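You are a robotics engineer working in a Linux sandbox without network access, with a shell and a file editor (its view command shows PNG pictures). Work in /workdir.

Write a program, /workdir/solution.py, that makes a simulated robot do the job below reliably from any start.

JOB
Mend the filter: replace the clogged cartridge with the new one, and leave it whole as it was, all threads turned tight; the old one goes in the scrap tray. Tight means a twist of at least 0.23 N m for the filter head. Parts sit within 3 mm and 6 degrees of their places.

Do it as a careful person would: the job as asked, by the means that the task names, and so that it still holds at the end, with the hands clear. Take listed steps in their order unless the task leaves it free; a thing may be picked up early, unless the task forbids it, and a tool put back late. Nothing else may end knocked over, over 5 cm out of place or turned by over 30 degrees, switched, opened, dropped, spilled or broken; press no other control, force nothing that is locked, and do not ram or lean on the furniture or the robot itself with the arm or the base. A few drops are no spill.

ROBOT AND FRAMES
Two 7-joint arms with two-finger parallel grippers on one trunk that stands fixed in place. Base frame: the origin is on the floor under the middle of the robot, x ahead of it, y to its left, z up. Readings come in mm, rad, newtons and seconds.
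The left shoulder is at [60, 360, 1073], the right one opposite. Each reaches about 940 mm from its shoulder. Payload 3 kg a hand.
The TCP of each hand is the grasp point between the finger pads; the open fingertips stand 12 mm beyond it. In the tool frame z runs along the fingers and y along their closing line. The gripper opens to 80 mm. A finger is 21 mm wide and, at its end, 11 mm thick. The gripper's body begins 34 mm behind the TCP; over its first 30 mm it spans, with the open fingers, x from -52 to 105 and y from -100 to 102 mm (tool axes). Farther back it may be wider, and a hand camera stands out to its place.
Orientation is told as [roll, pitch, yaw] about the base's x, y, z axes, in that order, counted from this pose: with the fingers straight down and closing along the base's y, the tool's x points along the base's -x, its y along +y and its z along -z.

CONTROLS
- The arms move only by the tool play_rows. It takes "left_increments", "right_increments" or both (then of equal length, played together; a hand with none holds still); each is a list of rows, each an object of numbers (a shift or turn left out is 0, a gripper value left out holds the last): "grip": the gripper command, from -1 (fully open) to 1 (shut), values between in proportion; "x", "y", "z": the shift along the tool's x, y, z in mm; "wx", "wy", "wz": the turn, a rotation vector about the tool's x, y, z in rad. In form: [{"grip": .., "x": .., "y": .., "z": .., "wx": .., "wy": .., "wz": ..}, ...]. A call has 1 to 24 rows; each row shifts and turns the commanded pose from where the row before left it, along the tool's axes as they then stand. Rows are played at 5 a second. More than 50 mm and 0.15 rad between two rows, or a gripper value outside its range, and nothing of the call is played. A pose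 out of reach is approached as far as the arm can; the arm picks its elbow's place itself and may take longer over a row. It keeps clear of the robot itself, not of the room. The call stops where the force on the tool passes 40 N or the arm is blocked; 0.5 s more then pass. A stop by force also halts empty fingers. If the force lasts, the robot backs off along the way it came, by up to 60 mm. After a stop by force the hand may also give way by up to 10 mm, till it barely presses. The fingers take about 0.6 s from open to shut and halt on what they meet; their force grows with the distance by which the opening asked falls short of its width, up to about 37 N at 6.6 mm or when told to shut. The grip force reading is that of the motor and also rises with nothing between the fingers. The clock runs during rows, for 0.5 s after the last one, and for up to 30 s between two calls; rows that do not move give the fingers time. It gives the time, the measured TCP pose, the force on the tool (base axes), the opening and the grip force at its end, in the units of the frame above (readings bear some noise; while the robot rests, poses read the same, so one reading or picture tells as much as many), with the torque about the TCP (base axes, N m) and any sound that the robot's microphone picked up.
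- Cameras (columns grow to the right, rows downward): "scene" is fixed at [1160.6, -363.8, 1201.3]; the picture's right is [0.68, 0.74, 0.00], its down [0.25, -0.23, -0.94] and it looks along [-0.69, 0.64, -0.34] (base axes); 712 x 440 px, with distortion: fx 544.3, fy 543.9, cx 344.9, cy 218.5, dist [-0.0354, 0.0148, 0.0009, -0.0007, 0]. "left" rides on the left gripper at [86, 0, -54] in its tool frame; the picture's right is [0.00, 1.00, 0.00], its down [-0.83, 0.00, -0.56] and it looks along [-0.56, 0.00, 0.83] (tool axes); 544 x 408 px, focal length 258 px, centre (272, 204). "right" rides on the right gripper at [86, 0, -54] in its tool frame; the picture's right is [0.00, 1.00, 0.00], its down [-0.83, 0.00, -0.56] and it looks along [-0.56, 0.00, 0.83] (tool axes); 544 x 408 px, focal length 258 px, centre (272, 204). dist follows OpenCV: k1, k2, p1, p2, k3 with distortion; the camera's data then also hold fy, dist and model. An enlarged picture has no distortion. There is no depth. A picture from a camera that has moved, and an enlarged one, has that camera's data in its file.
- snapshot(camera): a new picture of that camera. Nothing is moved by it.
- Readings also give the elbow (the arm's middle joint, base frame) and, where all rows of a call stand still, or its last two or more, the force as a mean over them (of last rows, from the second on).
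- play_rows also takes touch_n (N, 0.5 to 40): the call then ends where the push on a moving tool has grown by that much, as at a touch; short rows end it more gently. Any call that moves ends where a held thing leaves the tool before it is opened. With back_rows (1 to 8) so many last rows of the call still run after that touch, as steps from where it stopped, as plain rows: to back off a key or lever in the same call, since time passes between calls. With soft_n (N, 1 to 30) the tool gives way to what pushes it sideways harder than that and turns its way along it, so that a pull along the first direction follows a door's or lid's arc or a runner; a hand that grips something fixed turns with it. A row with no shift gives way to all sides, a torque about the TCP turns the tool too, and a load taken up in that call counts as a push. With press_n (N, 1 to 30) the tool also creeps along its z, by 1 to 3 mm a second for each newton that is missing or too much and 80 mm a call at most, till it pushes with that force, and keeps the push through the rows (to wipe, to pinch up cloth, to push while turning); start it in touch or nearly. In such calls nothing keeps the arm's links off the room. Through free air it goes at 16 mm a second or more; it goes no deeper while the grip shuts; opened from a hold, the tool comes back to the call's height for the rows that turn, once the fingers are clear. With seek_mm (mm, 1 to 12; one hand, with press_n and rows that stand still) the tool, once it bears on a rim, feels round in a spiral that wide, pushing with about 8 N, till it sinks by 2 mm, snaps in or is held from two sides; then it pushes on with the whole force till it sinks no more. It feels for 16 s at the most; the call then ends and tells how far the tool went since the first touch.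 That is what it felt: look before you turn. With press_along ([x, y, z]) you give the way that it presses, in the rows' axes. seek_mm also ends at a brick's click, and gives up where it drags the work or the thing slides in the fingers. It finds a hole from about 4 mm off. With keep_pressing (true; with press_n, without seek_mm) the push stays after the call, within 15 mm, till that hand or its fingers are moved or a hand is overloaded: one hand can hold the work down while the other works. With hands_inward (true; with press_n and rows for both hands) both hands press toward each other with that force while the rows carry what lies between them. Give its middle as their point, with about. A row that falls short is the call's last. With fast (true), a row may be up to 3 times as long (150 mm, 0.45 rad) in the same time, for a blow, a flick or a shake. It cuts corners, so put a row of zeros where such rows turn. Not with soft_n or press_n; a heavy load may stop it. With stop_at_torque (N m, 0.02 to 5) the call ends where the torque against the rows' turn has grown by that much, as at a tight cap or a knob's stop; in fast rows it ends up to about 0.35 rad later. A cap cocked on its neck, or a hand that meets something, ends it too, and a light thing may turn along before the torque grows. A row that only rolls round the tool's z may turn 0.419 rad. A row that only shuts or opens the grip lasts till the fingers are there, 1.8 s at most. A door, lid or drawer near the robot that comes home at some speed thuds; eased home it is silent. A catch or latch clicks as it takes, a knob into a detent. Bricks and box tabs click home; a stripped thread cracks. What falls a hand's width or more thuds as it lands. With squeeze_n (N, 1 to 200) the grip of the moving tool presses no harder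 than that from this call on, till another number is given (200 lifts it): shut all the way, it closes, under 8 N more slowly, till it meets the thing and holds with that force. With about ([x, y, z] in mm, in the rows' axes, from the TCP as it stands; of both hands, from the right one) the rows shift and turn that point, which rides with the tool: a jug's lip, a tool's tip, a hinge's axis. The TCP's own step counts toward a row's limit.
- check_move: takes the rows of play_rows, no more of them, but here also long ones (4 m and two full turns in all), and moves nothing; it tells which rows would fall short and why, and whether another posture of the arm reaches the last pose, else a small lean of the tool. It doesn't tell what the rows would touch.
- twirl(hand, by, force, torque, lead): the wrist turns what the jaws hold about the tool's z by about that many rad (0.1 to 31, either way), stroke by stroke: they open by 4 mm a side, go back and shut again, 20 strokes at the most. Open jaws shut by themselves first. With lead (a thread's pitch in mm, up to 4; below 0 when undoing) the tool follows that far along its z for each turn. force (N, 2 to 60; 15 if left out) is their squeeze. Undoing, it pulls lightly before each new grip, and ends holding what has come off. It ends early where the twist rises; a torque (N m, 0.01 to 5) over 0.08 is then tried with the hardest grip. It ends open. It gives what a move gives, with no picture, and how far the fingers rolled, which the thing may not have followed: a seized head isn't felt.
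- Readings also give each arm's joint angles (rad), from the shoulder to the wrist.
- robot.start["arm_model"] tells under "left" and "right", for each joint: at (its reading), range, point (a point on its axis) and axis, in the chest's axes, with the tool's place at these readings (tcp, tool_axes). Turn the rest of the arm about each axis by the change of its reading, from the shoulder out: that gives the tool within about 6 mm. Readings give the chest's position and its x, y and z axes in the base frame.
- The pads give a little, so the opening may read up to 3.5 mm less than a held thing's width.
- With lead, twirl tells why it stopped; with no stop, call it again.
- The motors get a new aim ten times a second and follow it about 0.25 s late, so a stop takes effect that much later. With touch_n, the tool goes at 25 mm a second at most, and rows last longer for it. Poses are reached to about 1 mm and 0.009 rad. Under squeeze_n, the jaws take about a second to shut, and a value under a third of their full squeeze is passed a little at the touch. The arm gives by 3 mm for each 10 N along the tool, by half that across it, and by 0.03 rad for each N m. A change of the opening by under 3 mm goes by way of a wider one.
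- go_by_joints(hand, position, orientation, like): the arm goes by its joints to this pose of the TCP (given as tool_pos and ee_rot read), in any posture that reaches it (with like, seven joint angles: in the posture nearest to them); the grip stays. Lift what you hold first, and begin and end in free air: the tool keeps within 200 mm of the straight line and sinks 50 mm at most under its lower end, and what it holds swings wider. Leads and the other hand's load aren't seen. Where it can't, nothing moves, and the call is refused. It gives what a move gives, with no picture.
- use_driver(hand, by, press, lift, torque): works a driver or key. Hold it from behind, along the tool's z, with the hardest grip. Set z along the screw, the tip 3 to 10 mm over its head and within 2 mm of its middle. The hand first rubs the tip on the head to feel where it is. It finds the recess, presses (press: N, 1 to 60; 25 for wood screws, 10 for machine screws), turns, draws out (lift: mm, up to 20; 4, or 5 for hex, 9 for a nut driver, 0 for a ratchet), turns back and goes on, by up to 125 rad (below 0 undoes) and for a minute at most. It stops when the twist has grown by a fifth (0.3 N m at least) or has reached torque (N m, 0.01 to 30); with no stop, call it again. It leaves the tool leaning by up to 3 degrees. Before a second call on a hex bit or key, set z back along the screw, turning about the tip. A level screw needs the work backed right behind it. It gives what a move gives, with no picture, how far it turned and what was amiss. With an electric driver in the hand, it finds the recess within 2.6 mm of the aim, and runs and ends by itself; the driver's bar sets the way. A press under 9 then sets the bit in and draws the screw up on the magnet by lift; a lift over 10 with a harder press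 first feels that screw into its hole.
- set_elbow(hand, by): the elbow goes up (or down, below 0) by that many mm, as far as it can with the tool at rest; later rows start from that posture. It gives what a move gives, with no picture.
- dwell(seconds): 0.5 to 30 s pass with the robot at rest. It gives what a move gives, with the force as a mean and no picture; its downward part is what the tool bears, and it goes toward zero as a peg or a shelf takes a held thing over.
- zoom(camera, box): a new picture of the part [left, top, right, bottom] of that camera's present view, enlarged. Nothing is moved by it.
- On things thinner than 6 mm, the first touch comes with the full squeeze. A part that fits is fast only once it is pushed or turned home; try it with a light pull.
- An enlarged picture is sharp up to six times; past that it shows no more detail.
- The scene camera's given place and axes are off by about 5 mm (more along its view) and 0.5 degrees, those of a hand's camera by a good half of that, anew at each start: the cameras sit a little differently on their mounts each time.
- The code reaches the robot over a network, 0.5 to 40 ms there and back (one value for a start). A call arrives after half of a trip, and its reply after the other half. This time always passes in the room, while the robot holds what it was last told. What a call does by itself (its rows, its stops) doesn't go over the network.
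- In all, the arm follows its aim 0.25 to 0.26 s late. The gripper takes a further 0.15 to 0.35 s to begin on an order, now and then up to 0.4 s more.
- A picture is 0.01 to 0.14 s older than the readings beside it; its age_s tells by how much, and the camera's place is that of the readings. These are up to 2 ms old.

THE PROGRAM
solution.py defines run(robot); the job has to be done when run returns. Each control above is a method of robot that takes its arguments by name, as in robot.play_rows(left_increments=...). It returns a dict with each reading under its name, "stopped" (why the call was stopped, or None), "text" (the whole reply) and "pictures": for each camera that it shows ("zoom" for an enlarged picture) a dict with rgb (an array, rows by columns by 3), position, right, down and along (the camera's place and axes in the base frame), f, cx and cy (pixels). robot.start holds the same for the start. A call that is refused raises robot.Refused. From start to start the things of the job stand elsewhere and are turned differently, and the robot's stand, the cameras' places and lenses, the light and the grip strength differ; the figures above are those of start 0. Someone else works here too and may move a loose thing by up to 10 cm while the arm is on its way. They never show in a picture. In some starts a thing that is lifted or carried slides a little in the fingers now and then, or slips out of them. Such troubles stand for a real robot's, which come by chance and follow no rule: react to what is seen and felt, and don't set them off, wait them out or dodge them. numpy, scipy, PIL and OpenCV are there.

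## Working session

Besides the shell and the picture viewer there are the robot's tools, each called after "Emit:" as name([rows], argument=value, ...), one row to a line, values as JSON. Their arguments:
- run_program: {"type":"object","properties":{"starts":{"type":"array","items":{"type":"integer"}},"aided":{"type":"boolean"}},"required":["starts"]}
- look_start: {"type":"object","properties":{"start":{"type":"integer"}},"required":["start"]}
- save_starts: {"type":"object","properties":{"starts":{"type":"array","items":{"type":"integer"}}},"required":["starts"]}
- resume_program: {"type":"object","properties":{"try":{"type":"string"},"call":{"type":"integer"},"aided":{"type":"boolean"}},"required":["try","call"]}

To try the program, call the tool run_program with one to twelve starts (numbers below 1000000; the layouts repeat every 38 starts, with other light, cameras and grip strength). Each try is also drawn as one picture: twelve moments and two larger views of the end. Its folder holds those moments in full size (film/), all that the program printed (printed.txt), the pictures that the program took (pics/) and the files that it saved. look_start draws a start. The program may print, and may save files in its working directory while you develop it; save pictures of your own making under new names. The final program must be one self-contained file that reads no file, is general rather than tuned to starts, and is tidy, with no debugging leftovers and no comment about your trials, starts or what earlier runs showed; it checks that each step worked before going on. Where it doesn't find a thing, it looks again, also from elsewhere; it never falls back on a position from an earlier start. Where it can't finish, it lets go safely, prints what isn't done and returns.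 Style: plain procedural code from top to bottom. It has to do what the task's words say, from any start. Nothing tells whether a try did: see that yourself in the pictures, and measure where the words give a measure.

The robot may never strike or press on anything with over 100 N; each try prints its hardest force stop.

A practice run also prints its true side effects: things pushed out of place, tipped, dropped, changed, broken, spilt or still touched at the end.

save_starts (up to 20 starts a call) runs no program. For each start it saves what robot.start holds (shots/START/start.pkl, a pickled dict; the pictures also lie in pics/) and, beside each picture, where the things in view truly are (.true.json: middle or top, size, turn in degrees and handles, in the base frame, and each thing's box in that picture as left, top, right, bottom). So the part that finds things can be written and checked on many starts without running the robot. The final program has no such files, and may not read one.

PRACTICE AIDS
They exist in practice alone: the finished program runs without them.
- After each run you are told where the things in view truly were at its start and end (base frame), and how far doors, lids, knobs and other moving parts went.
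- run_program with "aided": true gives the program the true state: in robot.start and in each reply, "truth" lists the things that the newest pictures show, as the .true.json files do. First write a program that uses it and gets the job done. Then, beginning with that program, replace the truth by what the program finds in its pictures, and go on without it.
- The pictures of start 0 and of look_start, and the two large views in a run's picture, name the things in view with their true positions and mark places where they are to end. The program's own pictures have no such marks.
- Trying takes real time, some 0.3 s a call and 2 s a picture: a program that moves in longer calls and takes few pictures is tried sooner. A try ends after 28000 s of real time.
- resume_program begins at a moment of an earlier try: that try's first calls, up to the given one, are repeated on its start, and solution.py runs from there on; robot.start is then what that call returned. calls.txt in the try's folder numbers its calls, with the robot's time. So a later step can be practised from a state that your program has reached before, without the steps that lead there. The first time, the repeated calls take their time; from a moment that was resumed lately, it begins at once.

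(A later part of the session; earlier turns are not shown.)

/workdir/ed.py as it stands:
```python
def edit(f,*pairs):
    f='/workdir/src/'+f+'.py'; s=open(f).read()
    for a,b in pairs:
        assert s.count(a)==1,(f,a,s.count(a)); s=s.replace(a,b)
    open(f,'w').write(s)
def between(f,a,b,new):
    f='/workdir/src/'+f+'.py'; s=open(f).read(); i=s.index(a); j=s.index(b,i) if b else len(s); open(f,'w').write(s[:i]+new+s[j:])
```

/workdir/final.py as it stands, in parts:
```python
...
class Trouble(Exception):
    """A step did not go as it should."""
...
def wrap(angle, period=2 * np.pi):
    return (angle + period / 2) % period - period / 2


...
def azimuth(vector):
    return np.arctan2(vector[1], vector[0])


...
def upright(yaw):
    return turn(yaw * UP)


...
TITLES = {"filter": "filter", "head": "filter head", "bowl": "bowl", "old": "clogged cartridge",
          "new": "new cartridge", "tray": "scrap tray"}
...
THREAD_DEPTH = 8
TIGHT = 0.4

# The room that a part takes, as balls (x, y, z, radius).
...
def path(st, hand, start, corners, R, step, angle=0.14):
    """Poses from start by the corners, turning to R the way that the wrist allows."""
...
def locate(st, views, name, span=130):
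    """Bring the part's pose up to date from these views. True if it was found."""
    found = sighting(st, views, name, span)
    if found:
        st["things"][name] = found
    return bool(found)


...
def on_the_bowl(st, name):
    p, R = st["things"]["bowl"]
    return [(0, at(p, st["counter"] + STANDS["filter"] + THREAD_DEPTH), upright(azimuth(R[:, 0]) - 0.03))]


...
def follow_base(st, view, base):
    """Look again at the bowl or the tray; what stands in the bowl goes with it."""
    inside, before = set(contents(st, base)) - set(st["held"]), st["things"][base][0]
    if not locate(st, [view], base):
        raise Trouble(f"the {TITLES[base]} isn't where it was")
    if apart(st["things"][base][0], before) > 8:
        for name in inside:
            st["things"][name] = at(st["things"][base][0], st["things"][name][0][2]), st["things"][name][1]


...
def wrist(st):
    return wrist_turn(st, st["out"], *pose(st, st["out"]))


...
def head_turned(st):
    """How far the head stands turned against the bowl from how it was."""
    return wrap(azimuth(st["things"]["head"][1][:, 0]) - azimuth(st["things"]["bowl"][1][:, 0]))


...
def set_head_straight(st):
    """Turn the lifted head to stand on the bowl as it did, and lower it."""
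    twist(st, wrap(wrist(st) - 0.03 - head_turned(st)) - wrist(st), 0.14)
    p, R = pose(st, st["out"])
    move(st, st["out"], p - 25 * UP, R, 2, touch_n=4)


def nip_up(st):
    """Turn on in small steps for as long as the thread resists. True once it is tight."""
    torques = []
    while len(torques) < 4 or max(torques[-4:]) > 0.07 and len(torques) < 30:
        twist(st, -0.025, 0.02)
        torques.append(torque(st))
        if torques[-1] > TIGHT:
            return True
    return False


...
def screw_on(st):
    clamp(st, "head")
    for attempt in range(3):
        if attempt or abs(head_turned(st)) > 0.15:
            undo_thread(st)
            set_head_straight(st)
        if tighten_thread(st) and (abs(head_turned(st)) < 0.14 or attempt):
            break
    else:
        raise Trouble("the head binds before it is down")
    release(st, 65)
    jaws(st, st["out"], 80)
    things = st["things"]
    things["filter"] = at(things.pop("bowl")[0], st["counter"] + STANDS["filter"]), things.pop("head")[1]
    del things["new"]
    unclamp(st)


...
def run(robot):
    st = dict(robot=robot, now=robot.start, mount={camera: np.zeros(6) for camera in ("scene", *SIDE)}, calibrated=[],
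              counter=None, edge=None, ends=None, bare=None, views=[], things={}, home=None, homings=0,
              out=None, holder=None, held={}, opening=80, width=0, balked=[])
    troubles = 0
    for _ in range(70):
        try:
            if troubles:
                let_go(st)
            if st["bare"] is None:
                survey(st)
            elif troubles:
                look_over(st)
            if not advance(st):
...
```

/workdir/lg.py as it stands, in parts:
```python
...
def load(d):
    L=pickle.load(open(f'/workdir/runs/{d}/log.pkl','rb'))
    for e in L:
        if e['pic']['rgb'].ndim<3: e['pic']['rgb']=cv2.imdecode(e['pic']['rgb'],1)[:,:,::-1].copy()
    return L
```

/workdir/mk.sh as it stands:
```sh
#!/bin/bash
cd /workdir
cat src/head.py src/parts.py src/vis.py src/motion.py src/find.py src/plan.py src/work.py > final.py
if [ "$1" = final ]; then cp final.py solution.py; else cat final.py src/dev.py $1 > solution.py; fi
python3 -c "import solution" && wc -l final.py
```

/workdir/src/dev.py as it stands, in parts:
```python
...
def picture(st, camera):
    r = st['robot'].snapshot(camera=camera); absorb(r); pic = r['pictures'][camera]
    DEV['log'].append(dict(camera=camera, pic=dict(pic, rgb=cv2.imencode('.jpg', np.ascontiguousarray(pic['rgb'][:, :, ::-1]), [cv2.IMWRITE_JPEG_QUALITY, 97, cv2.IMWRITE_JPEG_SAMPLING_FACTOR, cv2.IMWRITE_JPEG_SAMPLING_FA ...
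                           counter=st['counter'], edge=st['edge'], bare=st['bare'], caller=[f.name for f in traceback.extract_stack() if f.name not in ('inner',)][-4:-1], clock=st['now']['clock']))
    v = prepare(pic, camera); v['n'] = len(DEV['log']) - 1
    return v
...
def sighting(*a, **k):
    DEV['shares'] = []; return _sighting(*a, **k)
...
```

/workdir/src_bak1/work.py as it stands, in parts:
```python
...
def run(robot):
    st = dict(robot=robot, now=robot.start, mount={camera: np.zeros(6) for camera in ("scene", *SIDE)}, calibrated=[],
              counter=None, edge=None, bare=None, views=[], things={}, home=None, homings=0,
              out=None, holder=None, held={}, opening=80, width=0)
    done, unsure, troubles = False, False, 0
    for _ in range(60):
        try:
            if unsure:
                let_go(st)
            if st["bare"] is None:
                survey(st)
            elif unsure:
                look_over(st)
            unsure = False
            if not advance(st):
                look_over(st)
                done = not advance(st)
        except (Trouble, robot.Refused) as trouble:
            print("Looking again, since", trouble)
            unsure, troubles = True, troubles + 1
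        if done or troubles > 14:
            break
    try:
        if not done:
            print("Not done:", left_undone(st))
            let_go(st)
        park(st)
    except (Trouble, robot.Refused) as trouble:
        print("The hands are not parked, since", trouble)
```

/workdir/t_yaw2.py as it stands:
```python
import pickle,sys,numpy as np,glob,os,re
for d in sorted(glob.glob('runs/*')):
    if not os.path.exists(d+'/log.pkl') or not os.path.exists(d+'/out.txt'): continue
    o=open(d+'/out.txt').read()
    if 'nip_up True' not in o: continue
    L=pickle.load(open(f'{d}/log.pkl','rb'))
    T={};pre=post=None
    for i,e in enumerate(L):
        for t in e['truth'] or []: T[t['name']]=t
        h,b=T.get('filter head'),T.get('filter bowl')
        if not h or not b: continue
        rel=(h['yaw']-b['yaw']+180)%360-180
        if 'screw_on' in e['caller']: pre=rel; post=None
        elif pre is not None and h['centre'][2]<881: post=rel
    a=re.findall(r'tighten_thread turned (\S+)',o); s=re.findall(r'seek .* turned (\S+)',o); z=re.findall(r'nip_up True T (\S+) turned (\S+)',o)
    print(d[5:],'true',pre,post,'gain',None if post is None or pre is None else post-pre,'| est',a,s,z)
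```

```bash
cd /workdir && sed -n '/shift old in_the_tray/,/clamp head/p' runs/030_start49/out.txt | cut -c1-220; echo; sed -n '/undo_thread r/,/clamp head/p' runs/030_start46/out.txt | cut -c1-220
```

```text
 308.7  shift old in_the_tray
 326.6   locate #[31] old [ 732.1 -102.6  835.3] err [-0.9  0.4  0.3] tilt 0/0 [1.0] 
 337.9   seize old r [ 731.5 -101.5  873.1] yaw 0.40 lean 0.25 w 41.0 dz -1.2 
 337.9   route to [757.5  69.5 872.1] n 21 z [99, 99, 13, 13, 46, 46, 46] 
 348.3   slide #34 old [758.5  68.5 861.8] err [-0.5 -0.5  0.8] tilt 0/0 False True [ 0.2 -0.1 -0.3] [ 0.3  3.4 -0. ] 
 348.3   locate #[34] tray [756.   66.2 792.8] err [-3.  -0.8  0.8] dyaw -0.2 tilt 0/0 [0.69] 
 353.5   release r [755.7  65.7 872.3] yaw 0.50 lean 0.25 w 41.0 ['old [755.8  65.8 834.5]']
 357.5   locate #[35] old [755.4  66.4 834.3] err [-0.6  0.4  0.3] tilt 0/0 [1.0] 
 357.5  shift new in_the_bowl
 369.1   locate #[36] new [906.2  48.1 830.3] err [-0.8  1.1  0.3] tilt 0/0 [1.0] 
 382.9   seize new l [906.7  47.5 869.4] yaw -0.39 lean 0.79 w 40.7 dz 0.1 
 382.9   route to [ 733.7 -102.1  874.4] n 20 z [66, 66, 66, 11, 44, 97, 97] 
 393.2   slide #39 new [ 734.  -101.4  930.3] err [-1.   0.6  0.3] tilt 1/0 True True [ 1.6 -0.3  1.8] [-0.2  1.  -0.1] SLID
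 393.2   locate #[39] bowl NOT FOUND [0.22, 0.03] 
 393.2   !! shift Trouble("the bowl isn't where it was")
 393.2  AT l [ 734.6 -101.3  971.9] yaw -0.39 lean 0.79 w 40.7 #40 bowl [732.0, -102.0, 819.0] y-51.0 t0 | new [735.0, -102.0, 930.0] y57.0 t0 | head [770.0, -201.0, 814.0] y-51.0 t0 | tray [759.0, 67.0, 792.0] y-178.0 t
 393.2  let_go 
 393.2   route to [775.3 180.4 871.9] n 29 z [102, 102, 47, 25, 74, 74, 74, 50, 50, 19] 
 406.1   slide #43 new [774.9 180.8 847.8] err [-1.1 -0.2 -0.2] tilt 0/1 True True [-0.4  0.1  0.4] [ 0.4  0.1 -0.5] 
 409.5   release l [774.9 180.1 871.9] yaw -0.38 lean 0.81 w 40.7 ['new [774.9 179.8 830.3]']
 413.4   locate #[44] new [776.9 179.6 830.3] err [0.9 0.6 0.3] tilt 0/0 [1.0] 
 416.5  look_over 
 422.7   locate #[45] head [ 769.8 -200.3  836.3] err [-0.2  0.7  0.3] dyaw 0.0 tilt 0/0 [0.81] 
 429.4   locate #[46] tray [757.5  69.7 792.8] err [-1.5  2.7  0.8] dyaw -0.2 tilt 0/0 [0.95] 
 431.1   locate #[47] new [776.6 179.9 830.3] err [0.6 0.9 0.3] tilt 0/0 [1.0] 
 437.7   locate #[48] bowl [ 730.7 -102.5  819.3] err [-1.3 -0.5  0.3] tilt 0/0 [0.83] 
 444.5   locate #[49] old [756.5  67.1 834.3] err [0.5 1.1 0.3] tilt 0/0 [0.99] 
 444.5  shift new in_the_bowl
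 449.4   locate #[50] new [777.1 179.8 830.3] err [1.1 0.8 0.3] tilt 0/0 [1.0] 
 461.6   seize new l [777.5 179.4 869.3] yaw -0.40 lean 0.25 w 40.8 dz 0.0 
 461.6   route to [ 731.1 -102.8  874.3] n 29 z [11, 45, 45, 45, 45, 45, 11, 11, 97, 97] [3s]
 467.4   !! shift Trouble('a part slipped out of the fingers')
 467.4  AT l [831.7 128.8 919.5] yaw -0.40 lean 0.25 w 0.0 #53 bowl [732.0, -102.0, 819.0] y-51.0 t0 | new [796.0, 166.0, 830.0] y56.0 t0 | head [770.0, -201.0, 814.0] y-51.0 t0 | tray [759.0, 67.0, 792.0] y-178.0 t0 | o
 467.4  let_go 
 471.8  look_over 
 478.4   locate #[55] head [ 769.8 -200.4  836.3] err [-0.2  0.6  0.3] dyaw 0.1 tilt 0/0 [0.81] 
 485.0   locate #[56] tray [757.3  69.7 792.8] err [-1.7  2.7  0.8] dyaw -0.1 tilt 0/0 [0.92] 
 486.5   locate #[57] new NOT FOUND [0.0] 
 489.9   locate #[57, 58] new [796.1 167.4 830.3] err [0.1 1.4 0.3] tilt 0/0 [0.0, 1.0, 0.23, 0.24, 0.23, 0.14, 0.1, 0.1, 0.3, 0.27, 0.1, 0.04, 0.28, 0.02] 
 498.9   locate #[59] bowl [ 730.9 -102.7  819.3] err [-1.1 -0.7  0.3] tilt 0/0 [0.84] 
 505.5   locate #[60] old [756.5  67.  834.3] err [0.5 1.  0.3] tilt 0/0 [1.0] 
 505.5  shift new in_the_bowl
 510.2   locate #[61] new [796.1 166.9 830.3] err [0.1 0.9 0.3] tilt 0/0 [0.96] 
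 523.9   seize new l [795.7 166.5 869.3] yaw -0.39 lean 0.25 w 40.7 dz 0.0 
 523.9   route to [ 730.7 -102.6  874.3] n 26 z [45, 49, 45, 45, 45, 12, 12, 97, 97] 
 533.1   slide #64 new [800.7 -65.9 847.4] err [0.7 2.1 0.4] tilt 3/0 True True [0.1 1.5 0.1] [ 2.3 -0.8 -0.4] SLID
 533.1   locate #[64] bowl [ 732.4 -104.   819.3] err [ 0.4 -2.   0.3] tilt 0/0 [0.43] 
 533.1   route to [ 730.4 -106.7  874.3] n 7 z [23, 98, 98] 
 537.5   slide #65 new [ 733.  -104.4  934.3] err [1.  1.6 0.3] tilt 0/3 True True [ 0.8 -0.   1.2] [0.  0.9 0.1] 
 537.5   locate #[65] bowl [731.2 -99.9 819.3] err [-0.8  2.1  0.3] tilt 0/0 [0.63] 
 557.3   release l [ 732.4 -103.4  874.9] yaw -0.78 lean 0.24 w 40.7 ['new [ 734.5 -100.9  835.9]']
 561.2   locate #[66] new [ 734.8 -100.1  835.3] err [0.8 0.9 0.3] tilt 0/0 [0.97] 
 561.2   locate #[66] bowl [732.1 -99.3 819.3] err [-0.9  2.7  0.3] tilt 0/0 [0.65] 
 561.2  shift head on_the_bowl
 574.4   locate #[67] head [ 769.5 -201.5  836.3] err [-0.5 -0.5  0.3] dyaw 0.2 tilt 0/0 [0.8] 
 584.6   seize head r [ 769.5 -201.8  838.1] yaw 2.25 lean 0.00 w 24.2 dz -0.5 
 584.6   route to [732.3 -99.5 911.6] n 15 z [-55, -55, -47, 46, 46] 
 591.6   slide #70 head [732.5 -98.3 953.2] err [-0.4 -0.2 -0.8] dyaw 0.1 tilt 0/2 True True [-0.  -0.   2.7] [ 0.3  0.2 -0.1] SLID
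 591.6   locate #[70] bowl [ 732.8 -102.2  819.3] err [-0.2 -0.2  0.3] tilt 0/0 [0.42] 
 596.9   release r [ 732.8 -103.8  913.6] yaw 2.23 lean 0.01 w 24.2 ['head [ 732.6 -103.6  908.6]']
 601.0   locate #[71] head [ 735.1 -102.6  910.3] err [ 0.  -0.5  1.3] dyaw -0.1 tilt 0/0 [0.82] 
 601.0  clamp head

 268.6  undo_thread r [577.8 148.1 928.5] yaw 3.12 lean 0.01 w 23.9 turned 170 
 274.5  route to [714.1  20.3 838.2] n 25 z [119, 119, 92, 21, 21, 21, 22, 22, 17] 
 283.9  slide #22 head [714.9  19.8 851.7] err [-2.4 -0.4  0.7] dyaw 0.4 tilt 5/7 True True [-1.1 -0.4  1.4] [ 0.8  4.3 -1. ] SLID
 287.1  release r [713.2  21.  842.7] yaw 0.53 lean 0.06 w 24.0 ['head [714.2  21.  839.2]']
 291.3  locate #[23] head NOT FOUND [0.41, 0.25, 0.26, 0.23, 0.25, 0.3, 0.3] 
 291.3  AT r [711.3  21.4 908. ] yaw 0.53 lean 0.06 w 79.8 #24 bowl [579.0, 148.0, 819.0] y-170.0 t0 | new [609.0, 49.0, 830.0] y85.0 t0 | head [719.0, 19.0, 814.0] y-147.0 t0 | tray [660.0, -65.0, 792.0] y0.0 t0 | old [
 291.3  let_go 
 297.4  look_over 
 309.4   locate #[26] head [718.9  19.  835.9] err [-0.1  0.  -0.1] dyaw 0.1 tilt 0/0 [0.83] 
 315.9   locate #[27] tray [657.8 -68.1 792.4] err [-2.2 -3.1  0.4] dyaw -0.1 tilt 0/0 [0.92] 
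 321.9   locate #[28] new [608.3  49.6 829.9] err [-0.7  0.6 -0.1] tilt 0/0 [1.0] 
 323.6   locate #[29] bowl [578.6 148.1 818.9] err [-0.4  0.1 -0.1] tilt 0/0 [0.48] 
 325.0   locate #[30] old [579.1 148.4 834.9] err [-0.9  0.4 -0.1] tilt 0/0 [1.0] 
 325.0  shift old in_the_tray
 331.2   locate #[31] old [579.4 148.4 834.9] err [-0.6  0.4 -0.1] tilt 0/0 [1.0] 
 341.4   seize old l [580.6 147.2 874.3] yaw -0.39 lean 0.00 w 40.5 dz 0.4 
 341.4   route to [659.3 -68.8 873.3] n 24 z [99, 99, 13, 13, 78, 88, 88, 46] 
 354.4   slide #34 old [656.4 -68.  877.7] err [-0.6 -0.  -0.3] tilt 0/0 True True [0.1 0.3 0.2] [-0.8  1.9  0. ] 
 354.4   locate #[34] tray [658.  -63.8 792.4] err [-2.   1.2  0.4] dyaw 0.2 tilt 0/0 [0.76] 
 360.8   release l [661.1 -64.9 873.4] yaw -0.55 lean 0.01 w 40.5 ['old [659.7 -64.5 834. ]']
 364.8   locate #[35] old [659.7 -64.2 833.9] err [-0.3  0.8 -0.1] tilt 0/0 [1.0] 
 364.8  shift new in_the_bowl
 371.8   locate #[36] new [608.4  49.8 829.9] err [-0.6  0.8 -0.1] tilt 0/0 [1.0] 
 382.0   seize new l [607.5  49.1 870.5] yaw -0.39 lean 0.00 w 41.0 dz 1.6 
 382.0   route to [578.  148.4 875.5] n 15 z [12, 12, 12, 98, 98] 
 388.0   slide #39 new [576.2 149.4 917.9] err [-4.8  1.4  2.9] tilt 3/0 <<<< True True [ 3.  -0.3 14. ] [ 0.3 -2.8  0.2] SLID
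 388.0   locate #[39] bowl [578.5 149.6 818.9] err [-1.5  0.6 -0.1] tilt 0/0 [0.48] 
 396.3   release l [584.6 146.8 893.6] yaw -0.38 lean 0.05 w 40.3 ['new [579.9 148.6 839.2]']
 400.5   locate #[40] new [581.5 148.9 834.9] err [-0.5  0.9 -0.1] tilt 0/0 [0.99] 
 400.5   locate #[40] bowl [582.  148.5 818.9] err [-1.   0.5 -0.1] tilt 0/0 [0.49] 
 400.5  shift head on_the_bowl
 409.7   locate #[41] head [718.8  20.1 835.9] err [-0.2  1.1 -0.1] dyaw -0.0 tilt 0/0 [0.89] 
 420.1   seize head l [719.1  19.9 838.1] yaw -2.57 lean 0.00 w 24.0 dz -0.1 
 420.1   route to [582.1 148.6 911.2] n 17 z [-32, -55, -55, -55, 46, 46] 
 429.1   slide #44 head [582.1 148.5 956.1] err [0.1 1.6 2.1] dyaw 0.1 tilt 0/3 True True [-0.2  0.3  0.7] [-0.  -0.  -0.2] 
 429.1   locate #[44] bowl [582.  149.1 818.9] err [-1.   1.1 -0.1] tilt 0/0 [0.43] 
 435.7   release l [582.1 148.6 914.5] yaw -3.02 lean 0.00 w 24.0 ['head [581.9 148.6 912.2]']
 439.7   locate #[45] head [581.5 147.  910. ] err [-0.5  1.   1. ] dyaw -0.1 tilt 0/0 [0.86] 
 439.7  clamp head
```

```bash
cd /workdir && cat > t_cen.py <<'EOF'
import pickle,sys,numpy as np,glob,os,re
for d in sorted(glob.glob('runs/*')):
    if not os.path.exists(d+'/log.pkl'): continue
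    try: L=pickle.load(open(f'{d}/log.pkl','rb'))
    except Exception: continue
    out=[]
    for i,e in enumerate(L):
        T={t['name']:t for t in e.get('truth') or []}
        n,b=T.get('new cartridge'),T.get('filter bowl')
        if n and b:
            v=np.subtract(n['centre'],b['centre'])
            if np.linalg.norm(v[:2])<10 and v[2]<25:
                s=f"{np.linalg.norm(v[:2]):.1f}/{v[2]:.0f}/t{n['tilt']}"
                if not out or out[-1]!=s: out.append(s)
    if out: print(d[5:],*out)
EOF
python3 t_cen.py; python3 -c "
import json,glob
f=glob.glob('shots/0/pics/*scene*.true.json')[0]
for t in json.load(open(f)): print(t)
" | cut -c1-260
```

```text
019_start22 1.4/16/t0 1.0/16/t0 0.0/16/t0
019_start24 1.0/16/t0
019_start26 1.4/16/t0 0.0/16/t0
019_start27 1.0/16/t0 0.0/16/t0
030_start38 1.0/16/t0 0.0/16/t0
030_start39 1.0/16/t0 0.0/16/t0 2.2/16/t0 2.0/16/t0 1.4/16/t0
030_start40 0.0/16/t0 1.0/16/t0 1.4/16/t0 0.0/16/t0 1.0/16/t0
030_start41 1.4/16/t0 0.0/16/t0 1.0/16/t0 0.0/16/t0 1.0/16/t0 0.0/16/t0
030_start42 1.0/16/t0 0.0/16/t0
030_start43 1.0/16/t0 1.4/16/t0 1.0/16/t0 0.0/16/t0
030_start44 1.4/16/t0 2.0/16/t0 1.0/16/t0
030_start45 1.4/16/t0 0.0/16/t0 2.0/15/t6 5.0/16/t13
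030_start46 1.0/16/t0 0.0/16/t0 1.0/16/t1 1.4/16/t0 1.0/16/t0 0.0/16/t0 1.4/16/t0
030_start47 0.0/16/t0 1.0/16/t0 0.0/16/t0 1.0/16/t0
030_start48 1.0/16/t0 0.0/16/t0 1.0/16/t0 0.0/16/t0 1.0/16/t0 0.0/16/t0
030_start49 1.4/16/t0 2.0/16/t0 2.2/16/t0 1.4/16/t0 2.2/16/t0
time_s
things
```

```bash
cd /workdir && cp -r src src_bak3 && python3 - <<'EOF'
from ed import *
edit('parts',("TIGHT = 0.4\n","THREAD_SHORTFALL = 0.06\nTIGHT, TIGHTEST = 0.35, 0.46\n"))
edit('plan',("upright(azimuth(R[:, 0]) - 0.03))]","upright(azimuth(R[:, 0]) - THREAD_SHORTFALL))]"))
edit('work',
("wrap(wrist(st) - 0.03 - head_turned(st))","wrap(wrist(st) - THREAD_SHORTFALL - head_turned(st))"),
('''    """Turn on in small steps for as long as the thread resists. True once it is tight."""
    torques = []
''','''    """Turn on in small steps for as long as the thread resists. True once it is tight.

    A tight head is turned a little further if that brings it to stand as it did.
    """
    torques = [0]
'''),
("while len(torques) < 4 or max","while len(torques) < 5 or max"),
("        if torques[-1] > TIGHT:\n","        if np.mean(torques[-2:]) > (TIGHTEST if head_turned(st) > 0 else TIGHT):\n"),
("if attempt or abs(head_turned(st)) > 0.15:","if attempt or abs(head_turned(st) + THREAD_SHORTFALL) > 0.11:"),
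("(abs(head_turned(st)) < 0.14 or attempt)","(abs(head_turned(st)) < 0.09 or attempt)"),
('''    if not locate(st, [view], base):
        raise Trouble(f"the {TITLES[base]} isn't where it was")''','''    if not locate(st, [view], base) and not sighting(st, [picture(st, "scene")], base, 0):
        raise Trouble(f"the {TITLES[base]} isn't where it was")'''),
("for _ in range(70):","for _ in range(60):"),
)
EOF
./mk.sh
```

```text
1409 final.py
```

Emit:
run_program(starts=[50,51,52,53,54,55,56,57,58,59,60,61], aided=true)

```text
start 50: the program ran to its end; ended at 720 s after 387 calls; force stops 0; side effects: none; picture: runs/031_start50/film.png
truly, at the start (base frame, mm): filter bowl middle [609.0, 274.0, 819.0], turned -93.0 degrees; new cartridge middle [742.0, 325.0, 830.0], turned 116.0 degrees; filter head middle [609.0, 274.0, 879.0], turned -93.0 degrees; tray top [744.0, 139.0, 784.0], turned 63.0 degrees
truly, at the end (base frame, mm): filter bowl middle [610.0, 274.0, 819.0], turned -89.0 degrees; filter head middle [610.0, 274.0, 879.0], turned -94.0 degrees; clogged cartridge middle [743.0, 136.0, 834.0], turned -101.0 degrees; tray top [744.0, 139.0, 784.0], turned 63.0 degrees
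truly, parts that move: right upper drawer slides from 0 (shut) to 410 (open) mm: 0 at the start, 0 to 0 on the way, 0 at the end; counter cupboard door turns from 0 (shut) to 105 (open) degrees: 0 at the start, 0 to 0 on the way, 0 at the end
Trouble: a part slipped out of the fingers

start 51: the program ran to its end; ended at 656 s after 344 calls; force stops 0; side effects: none; picture: runs/031_start51/film.png
truly, at the start (base frame, mm): filter bowl middle [692.0, -81.0, 819.0], turned -116.0 degrees; new cartridge middle [715.0, 98.0, 830.0], turned -40.0 degrees; filter head middle [692.0, -81.0, 879.0], turned -116.0 degrees; tray top [832.0, -115.0, 784.0], turned 126.0 degrees; scrap tray middle [832.0, -115.0, 792.0], turned 126.0 degrees; lid middle [980.0, 250.0, 828.0], turned -90.0 degrees
truly, at the end (base frame, mm): filter bowl middle [692.0, -82.0, 819.0], turned -115.0 degrees; new cartridge middle [691.0, -82.0, 835.0], turned -38.0 degrees; filter head middle [692.0, -82.0, 879.0], turned -117.0 degrees; clogged cartridge middle [832.0, -116.0, 834.0], turned -112.0 degrees; tray top [832.0, -115.0, 784.0], turned 126.0 degrees
truly, parts that move: counter cupboard door turns from 0 (shut) to 105 (open) degrees: 0 at the start, 0 to 0 on the way, 0 at the end; right upper drawer slides from 0 (shut) to 410 (open) mm: 0 at the start, 0 to 0 on the way, 0 at the end

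start 52: the program ran to its end; ended at 675 s after 365 calls; force stops 0; side effects: none; picture: runs/031_start52/film.png
truly, at the start (base frame, mm): filter bowl middle [715.0, 68.0, 819.0], turned -101.0 degrees; new cartridge middle [808.0, 58.0, 830.0], turned 13.0 degrees; filter head middle [715.0, 68.0, 879.0], turned -101.0 degrees; tray top [710.0, -65.0, 784.0], turned 0.0 degrees; scrap tray middle [710.0, -65.0, 792.0], turned 0.0 degrees
truly, at the end (base frame, mm): filter bowl middle [713.0, 67.0, 819.0], turned -102.0 degrees; filter head middle [713.0, 67.0, 879.0], turned -102.0 degrees; clogged cartridge middle [708.0, -63.0, 834.0], turned -112.0 degrees; tray top [710.0, -65.0, 784.0], turned 0.0 degrees
truly, parts that move: counter cupboard door turns from 0 (shut) to 105 (open) degrees: 0 at the start, 0 to 0 on the way, 0 at the end; right upper drawer slides from 0 (shut) to 410 (open) mm: 0 at the start, 0 to 0 on the way, 0 at the end

start 53: the program ran to its end; ended at 671 s after 351 calls; force stops 0; side effects: none; picture: runs/031_start53/film.png
truly, at the start (base frame, mm): filter bowl middle [668.0, 30.0, 819.0], turned -25.0 degrees; new cartridge middle [772.0, -46.0, 830.0], turned -42.0 degrees; filter head middle [668.0, 30.0, 879.0], turned -25.0 degrees; tray top [710.0, -165.0, 784.0], turned 0.0 degrees; scrap tray middle [710.0, -165.0, 792.0], turned 0.0 degrees
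truly, at the end (base frame, mm): filter bowl middle [669.0, 29.0, 819.0], turned -24.0 degrees; filter head middle [669.0, 29.0, 879.0], turned -25.0 degrees; clogged cartridge middle [709.0, -165.0, 834.0], turned -22.0 degrees; tray top [710.0, -165.0, 784.0], turned 0.0 degrees
truly, parts that move: counter cupboard door turns from 0 (shut) to 105 (open) degrees: 0 at the start, 0 to 0 on the way, 0 at the end; right upper drawer slides from 0 (shut) to 410 (open) mm: 0 at the start, 0 to 0 on the way, 0 at the end

start 54: the program ran to its end; ended at 726 s after 382 calls; force stops 0; side effects: none; picture: runs/031_start54/film.png
truly, at the start (base frame, mm): filter bowl middle [641.0, 243.0, 819.0], turned -57.0 degrees; new cartridge middle [728.0, 307.0, 830.0], turned 141.0 degrees; filter head middle [641.0, 243.0, 879.0], turned -57.0 degrees; tray top [722.0, 105.0, 784.0], turned -101.0 degrees; scrap tray middle [722.0, 105.0, 792.0], turned -101.0 degrees
truly, at the end (base frame, mm): filter bowl middle [639.0, 242.0, 819.0], turned -59.0 degrees; filter head middle [639.0, 242.0, 879.0], turned -58.0 degrees; clogged cartridge middle [721.0, 106.0, 834.0], turned -47.0 degrees; tray top [722.0, 105.0, 784.0], turned -100.0 degrees
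truly, parts that move: right upper drawer slides from 0 (shut) to 410 (open) mm: 0 at the start, 0 to 0 on the way, 0 at the end; counter cupboard door turns from 0 (shut) to 105 (open) degrees: 0 at the start, 0 to 0 on the way, 0 at the end
Trouble: a part slipped out of the fingers

start 55: the program ran to its end; ended at 734 s after 391 calls; force stops 0; side effects: none; picture: runs/031_start55/film.png
truly, at the start (base frame, mm): filter bowl middle [636.0, 136.0, 819.0], turned -112.0 degrees; new cartridge middle [767.0, 183.0, 830.0], turned 35.0 degrees; filter head middle [636.0, 136.0, 879.0], turned -112.0 degrees; tray top [660.0, -65.0, 784.0], turned 0.0 degrees; scrap tray middle [660.0, -65.0, 792.0], turned 0.0 degrees; lid middle [880.0, 400.0, 828.0], turned -90.0 degrees
truly, at the end (base frame, mm): filter bowl middle [638.0, 136.0, 819.0], turned -113.0 degrees; new cartridge middle [638.0, 136.0, 835.0], turned 34.0 degrees; filter head middle [638.0, 136.0, 879.0], turned -112.0 degrees; clogged cartridge middle [659.0, -64.0, 834.0], turned -112.0 degrees; tray top [660.0, -65.0, 784.0], turned 0.0 degrees
truly, parts that move: counter cupboard door turns from 0 (shut) to 105 (open) degrees: 0 at the start, 0 to 0 on the way, 0 at the end; right upper drawer slides from 0 (shut) to 410 (open) mm: 0 at the start, 0 to 0 on the way, 0 at the end
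Trouble: a part slipped out of the fingers

start 56: the program ran to its end; ended at 761 s after 400 calls; force stops 0; side effects: none; picture: runs/031_start56/film.png
truly, at the start (base frame, mm): filter bowl middle [740.0, 115.0, 819.0], turned -90.0 degrees; new cartridge middle [662.0, 16.0, 830.0], turned -96.0 degrees; filter head middle [740.0, 115.0, 879.0], turned -90.0 degrees; tray top [710.0, -165.0, 784.0], turned 0.0 degrees; scrap tray middle [710.0, -165.0, 792.0], turned 0.0 degrees
truly, at the end (base frame, mm): filter bowl middle [740.0, 117.0, 819.0], turned -90.0 degrees; new cartridge middle [739.0, 116.0, 835.0], turned -101.0 degrees; filter head middle [740.0, 117.0, 879.0], turned -90.0 degrees; clogged cartridge middle [708.0, -166.0, 834.0], turned -90.0 degrees; tray top [710.0, -165.0, 784.0], turned 0.0 degrees
truly, parts that move: right upper drawer slides from 0 (shut) to 410 (open) mm: 0 at the start, 0 to 0 on the way, 0 at the end; counter cupboard door turns from 0 (shut) to 105 (open) degrees: 0 at the start, 0 to 0 on the way, 0 at the end
Trouble: a part slipped out of the fingers

start 57: the program ran to its end; ended at 709 s after 370 calls; force stops 0; side effects: none; picture: runs/031_start57/film.png
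truly, at the start (base frame, mm): filter bowl middle [750.0, 257.0, 819.0], turned -72.0 degrees; new cartridge middle [663.0, 303.0, 830.0], turned 3.0 degrees; filter head middle [750.0, 257.0, 879.0], turned -72.0 degrees; tray top [710.0, -15.0, 784.0], turned 0.0 degrees; scrap tray middle [710.0, -15.0, 792.0], turned 0.0 degrees
truly, at the end (base frame, mm): filter bowl middle [749.0, 256.0, 819.0], turned -69.0 degrees; filter head middle [749.0, 256.0, 879.0], turned -72.0 degrees; clogged cartridge middle [709.0, -17.0, 834.0], turned -66.0 degrees; tray top [710.0, -15.0, 784.0], turned 0.0 degrees
truly, parts that move: right upper drawer slides from 0 (shut) to 410 (open) mm: 0 at the start, 0 to 0 on the way, 0 at the end; counter cupboard door turns from 0 (shut) to 105 (open) degrees: 0 at the start, 0 to 0 on the way, 0 at the end

start 58: the program ran to its end; ended at 697 s after 372 calls; force stops 0; side effects: none; picture: runs/031_start58/film.png
truly, at the start (base frame, mm): filter bowl middle [789.0, 53.0, 819.0], turned -71.0 degrees; new cartridge middle [743.0, 198.0, 830.0], turned 39.0 degrees; filter head middle [789.0, 53.0, 879.0], turned -71.0 degrees; tray top [652.0, 1.0, 784.0], turned -167.0 degrees; scrap tray middle [652.0, 1.0, 792.0], turned -167.0 degrees
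truly, at the end (base frame, mm): filter bowl middle [788.0, 52.0, 819.0], turned -70.0 degrees; filter head middle [788.0, 52.0, 879.0], turned -70.0 degrees; clogged cartridge middle [655.0, 5.0, 834.0], turned -22.0 degrees; tray top [652.0, 1.0, 784.0], turned -167.0 degrees
truly, parts that move: counter cupboard door turns from 0 (shut) to 105 (open) degrees: 0 at the start, 0 to 0 on the way, 0 at the end; right upper drawer slides from 0 (shut) to 410 (open) mm: 0 at the start, 0 to 0 on the way, 0 at the end

start 59: the program ran to its end; ended at 708 s after 383 calls; force stops 0; side effects: none; picture: runs/031_start59/film.png
truly, at the start (base frame, mm): filter bowl middle [709.0, -8.0, 819.0], turned -13.0 degrees; new cartridge middle [595.0, 68.0, 830.0], turned 24.0 degrees; filter head middle [709.0, -8.0, 879.0], turned -13.0 degrees; tray top [610.0, -165.0, 784.0], turned 0.0 degrees; scrap tray middle [610.0, -165.0, 792.0], turned 0.0 degrees; lid middle [830.0, 300.0, 828.0], turned -90.0 degrees; body butter jar middle [830.0, 300.0, 805.0], turned -90.0 degrees; hairbrush middle [910.0, 179.0, 800.0], turned 172.0 degrees
truly, at the end (base frame, mm): filter bowl middle [708.0, -8.0, 819.0], turned -14.0 degrees; new cartridge middle [708.0, -9.0, 835.0], turned 20.0 degrees; filter head middle [708.0, -8.0, 879.0], turned -13.0 degrees; clogged cartridge middle [608.0, -165.0, 834.0], turned -23.0 degrees; tray top [610.0, -165.0, 784.0], turned 0.0 degrees; scrap tray middle [610.0, -165.0, 792.0], turned 0.0 degrees
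truly, parts that move: counter cupboard door turns from 0 (shut) to 105 (open) degrees: 0 at the start, 0 to 0 on the way, 0 at the end; right upper drawer slides from 0 (shut) to 410 (open) mm: 0 at the start, 0 to 0 on the way, 0 at the end

start 60: the program ran to its end; ended at 732 s after 385 calls; force stops 0; side effects: none; picture: runs/031_start60/film.png
truly, at the start (base frame, mm): filter bowl middle [712.0, 133.0, 819.0], turned -91.0 degrees; new cartridge middle [886.0, 141.0, 830.0], turned -40.0 degrees; filter head middle [712.0, 133.0, 879.0], turned -91.0 degrees; tray top [807.0, -61.0, 784.0], turned -95.0 degrees; scrap tray middle [807.0, -61.0, 792.0], turned -95.0 degrees
truly, at the end (base frame, mm): filter bowl middle [713.0, 133.0, 819.0], turned -92.0 degrees; filter head middle [713.0, 133.0, 879.0], turned -91.0 degrees; clogged cartridge middle [806.0, -62.0, 834.0], turned -90.0 degrees; tray top [807.0, -61.0, 784.0], turned -95.0 degrees
truly, parts that move: right upper drawer slides from 0 (shut) to 410 (open) mm: 0 at the start, 0 to 0 on the way, 0 at the end; counter cupboard door turns from 0 (shut) to 105 (open) degrees: 0 at the start, 0 to 0 on the way, 0 at the end

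start 61: the program ran to its end; ended at 719 s after 378 calls; force stops 0; side effects: none; picture: runs/031_start61/film.png
truly, at the start (base frame, mm): filter bowl middle [671.0, 260.0, 819.0], turned -88.0 degrees; new cartridge middle [811.0, 108.0, 830.0], turned 114.0 degrees; filter head middle [671.0, 260.0, 879.0], turned -88.0 degrees; tray top [682.0, 53.0, 784.0], turned -148.0 degrees; scrap tray middle [682.0, 53.0, 792.0], turned -148.0 degrees
truly, at the end (base frame, mm): filter bowl middle [671.0, 262.0, 819.0], turned -90.0 degrees; filter head middle [671.0, 262.0, 879.0], turned -89.0 degrees; clogged cartridge middle [678.0, 51.0, 834.0], turned -90.0 degrees; tray top [682.0, 53.0, 784.0], turned -148.0 degrees
truly, parts that move: right upper drawer slides from 0 (shut) to 410 (open) mm: 0 at the start, 0 to 0 on the way, 0 at the end; counter cupboard door turns from 0 (shut) to 105 (open) degrees: 0 at the start, 0 to 0 on the way, 0 at the end
```

```bash
cd /workdir; python3 t_yaw2.py | grep 031; python3 t_cen.py | grep 031; for s in $(seq 50 61); do echo "== $s"; grep -E "tighten_thread (True|False)|!!|AT |SOUND|NOTICED|NO |NONE" runs/031_start$s/out.txt | cut -c1-250; done
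```

```text
031_start50 true -5.0 -5.0 gain 0.0 | est ['-2.8'] ['-2.3'] [('0.38', '-3.7')]
031_start51 true -3.0 -2.0 gain 1.0 | est ['-3.4'] ['-3.9'] [('0.38', '-1.5')]
031_start52 true -4.0 0.0 gain 4.0 | est ['-4.6'] ['-4.8'] [('0.40', '-1.3')]
031_start53 true -3.0 -1.0 gain 2.0 | est ['-3.1'] ['-3.3'] [('0.43', '-1.8')]
031_start54 true -3.0 1.0 gain 4.0 | est ['-3.6'] ['-2.5'] [('0.43', '-0.4')]
031_start55 true -5.0 1.0 gain 6.0 | est ['-4.5'] ['-4.2'] [('0.42', '-0.4')]
031_start56 true -4.0 0.0 gain 4.0 | est ['-3.6'] ['-3.8'] [('0.39', '-1.7')]
031_start57 true -4.0 -3.0 gain 1.0 | est ['-2.9'] ['-2.9'] [('0.37', '-1.6')]
031_start58 true -3.0 0.0 gain 3.0 | est ['-3.2'] ['-3.6'] [('0.35', '-0.2')]
031_start59 true -4.0 1.0 gain 5.0 | est ['-2.8'] ['-2.2'] [('0.42', '-0.8')]
031_start60 true -2.0 1.0 gain 3.0 | est ['-2.1'] ['-2.2'] [('0.41', '-0.1')]
031_start61 true -3.0 1.0 gain 4.0 | est ['-3.1'] ['-3.3'] [('0.38', '-1.1')]
031_start50 0.0/16/t0 1.0/16/t0 0.0/16/t0 1.0/16/t0
031_start51 0.0/16/t0 1.0/16/t0
031_start52 0.0/16/t0 1.0/16/t0
031_start53 1.0/16/t0 1.4/16/t0 1.0/16/t0
031_start54 1.4/16/t0 1.0/16/t0 2.2/16/t0
031_start55 1.0/16/t0 0.0/16/t0
031_start56 1.4/16/t0 1.0/16/t0 0.0/16/t0 1.4/16/t0
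031_start57 1.0/16/t0 0.0/16/t0
031_start58 0.0/16/t0
031_start59 1.0/16/t0 1.0/16/t1 1.0/16/t0
031_start60 1.0/16/t0 2.0/16/t0 0.0/16/t0 1.0/16/t0 0.0/16/t0 1.0/16/t0
031_start61 0.0/16/t0
== 50
 322.2   !! shift Trouble('a part slipped out of the fingers')
 322.2  AT l [580.6  38.7 958.6] yaw -0.39 lean 0.00 w 0.1 #25 bowl [581.0, 39.0, 819.0] y-94.0 t0 | new [742.0, 325.0, 830.0] y116.0 t0 | head [655.0, -39.0, 814.0] y-93.0 t0 | tray [744.0, 139.0, 792.0] y63.0 t0 | old [581.0, 38.0, 835.0] y-104.0 t
 660.6  tighten_thread True elbows 438 torque 0.38 z 901.4 turned -3.7 
== 51
 602.6  tighten_thread True elbows 394 torque 0.38 z 901.3 turned -1.5 
== 52
 608.8  tighten_thread True elbows 466 torque 0.40 z 901.3 turned -1.3 
== 53
 608.8  tighten_thread True elbows 421 torque 0.43 z 901.3 turned -1.8 
== 54
 311.0   !! shift Trouble('a part slipped out of the fingers')
 311.0  AT l [580.8 -40.  948.7] yaw -0.78 lean 0.00 w 0.0 #25 bowl [581.0, -42.0, 819.0] y-57.0 t0 | new [728.0, 307.0, 830.0] y141.0 t0 | head [667.0, -108.0, 814.0] y-58.0 t0 | tray [722.0, 105.0, 792.0] y-101.0 t0 | old [582.0, -42.0, 835.0] y-60
 667.1  tighten_thread True elbows 406 torque 0.43 z 901.1 turned -0.4 
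== 55
 401.2   !! shift Trouble('a part slipped out of the fingers')
 401.2  AT l [662.9 101.5 892.9] yaw -1.94 lean 0.01 w 0.1 #35 bowl [583.0, 81.0, 819.0] y-112.0 t0 | new [583.0, 80.0, 835.0] y33.0 t0 | head [680.0, 129.0, 814.0] y-106.0 t0 | tray [660.0, -65.0, 792.0] y0.0 t0 | old [659.0, -64.0, 834.0] y-112.0 t
 671.9  tighten_thread True elbows 458 torque 0.42 z 901.3 turned -0.4 
== 56
 416.9   !! shift Trouble('a part slipped out of the fingers')
 416.9  AT r [704.   93.3 891.1] yaw 1.58 lean 0.01 w 0.0 #36 bowl [630.0, 120.0, 819.0] y-90.0 t0 | new [631.0, 121.0, 835.0] y-100.0 t0 | head [718.0, 47.0, 814.0] y-82.0 t0 | tray [710.0, -165.0, 792.0] y0.0 t0 | old [708.0, -166.0, 834.0] y-90.0 
 696.4  tighten_thread True elbows 363 torque 0.39 z 901.0 turned -1.7 
== 57
 645.6  tighten_thread True elbows 364 torque 0.37 z 901.3 turned -1.6 
== 58
 606.8  tighten_thread True elbows 389 torque 0.35 z 901.2 turned -0.2 
== 59
 609.3  tighten_thread True elbows 365 torque 0.42 z 901.0 turned -0.8 
== 60
 668.6  tighten_thread True elbows 451 torque 0.41 z 901.1 turned -0.1 
== 61
 655.8  tighten_thread True elbows 421 torque 0.38 z 901.3 turned -1.1 
```

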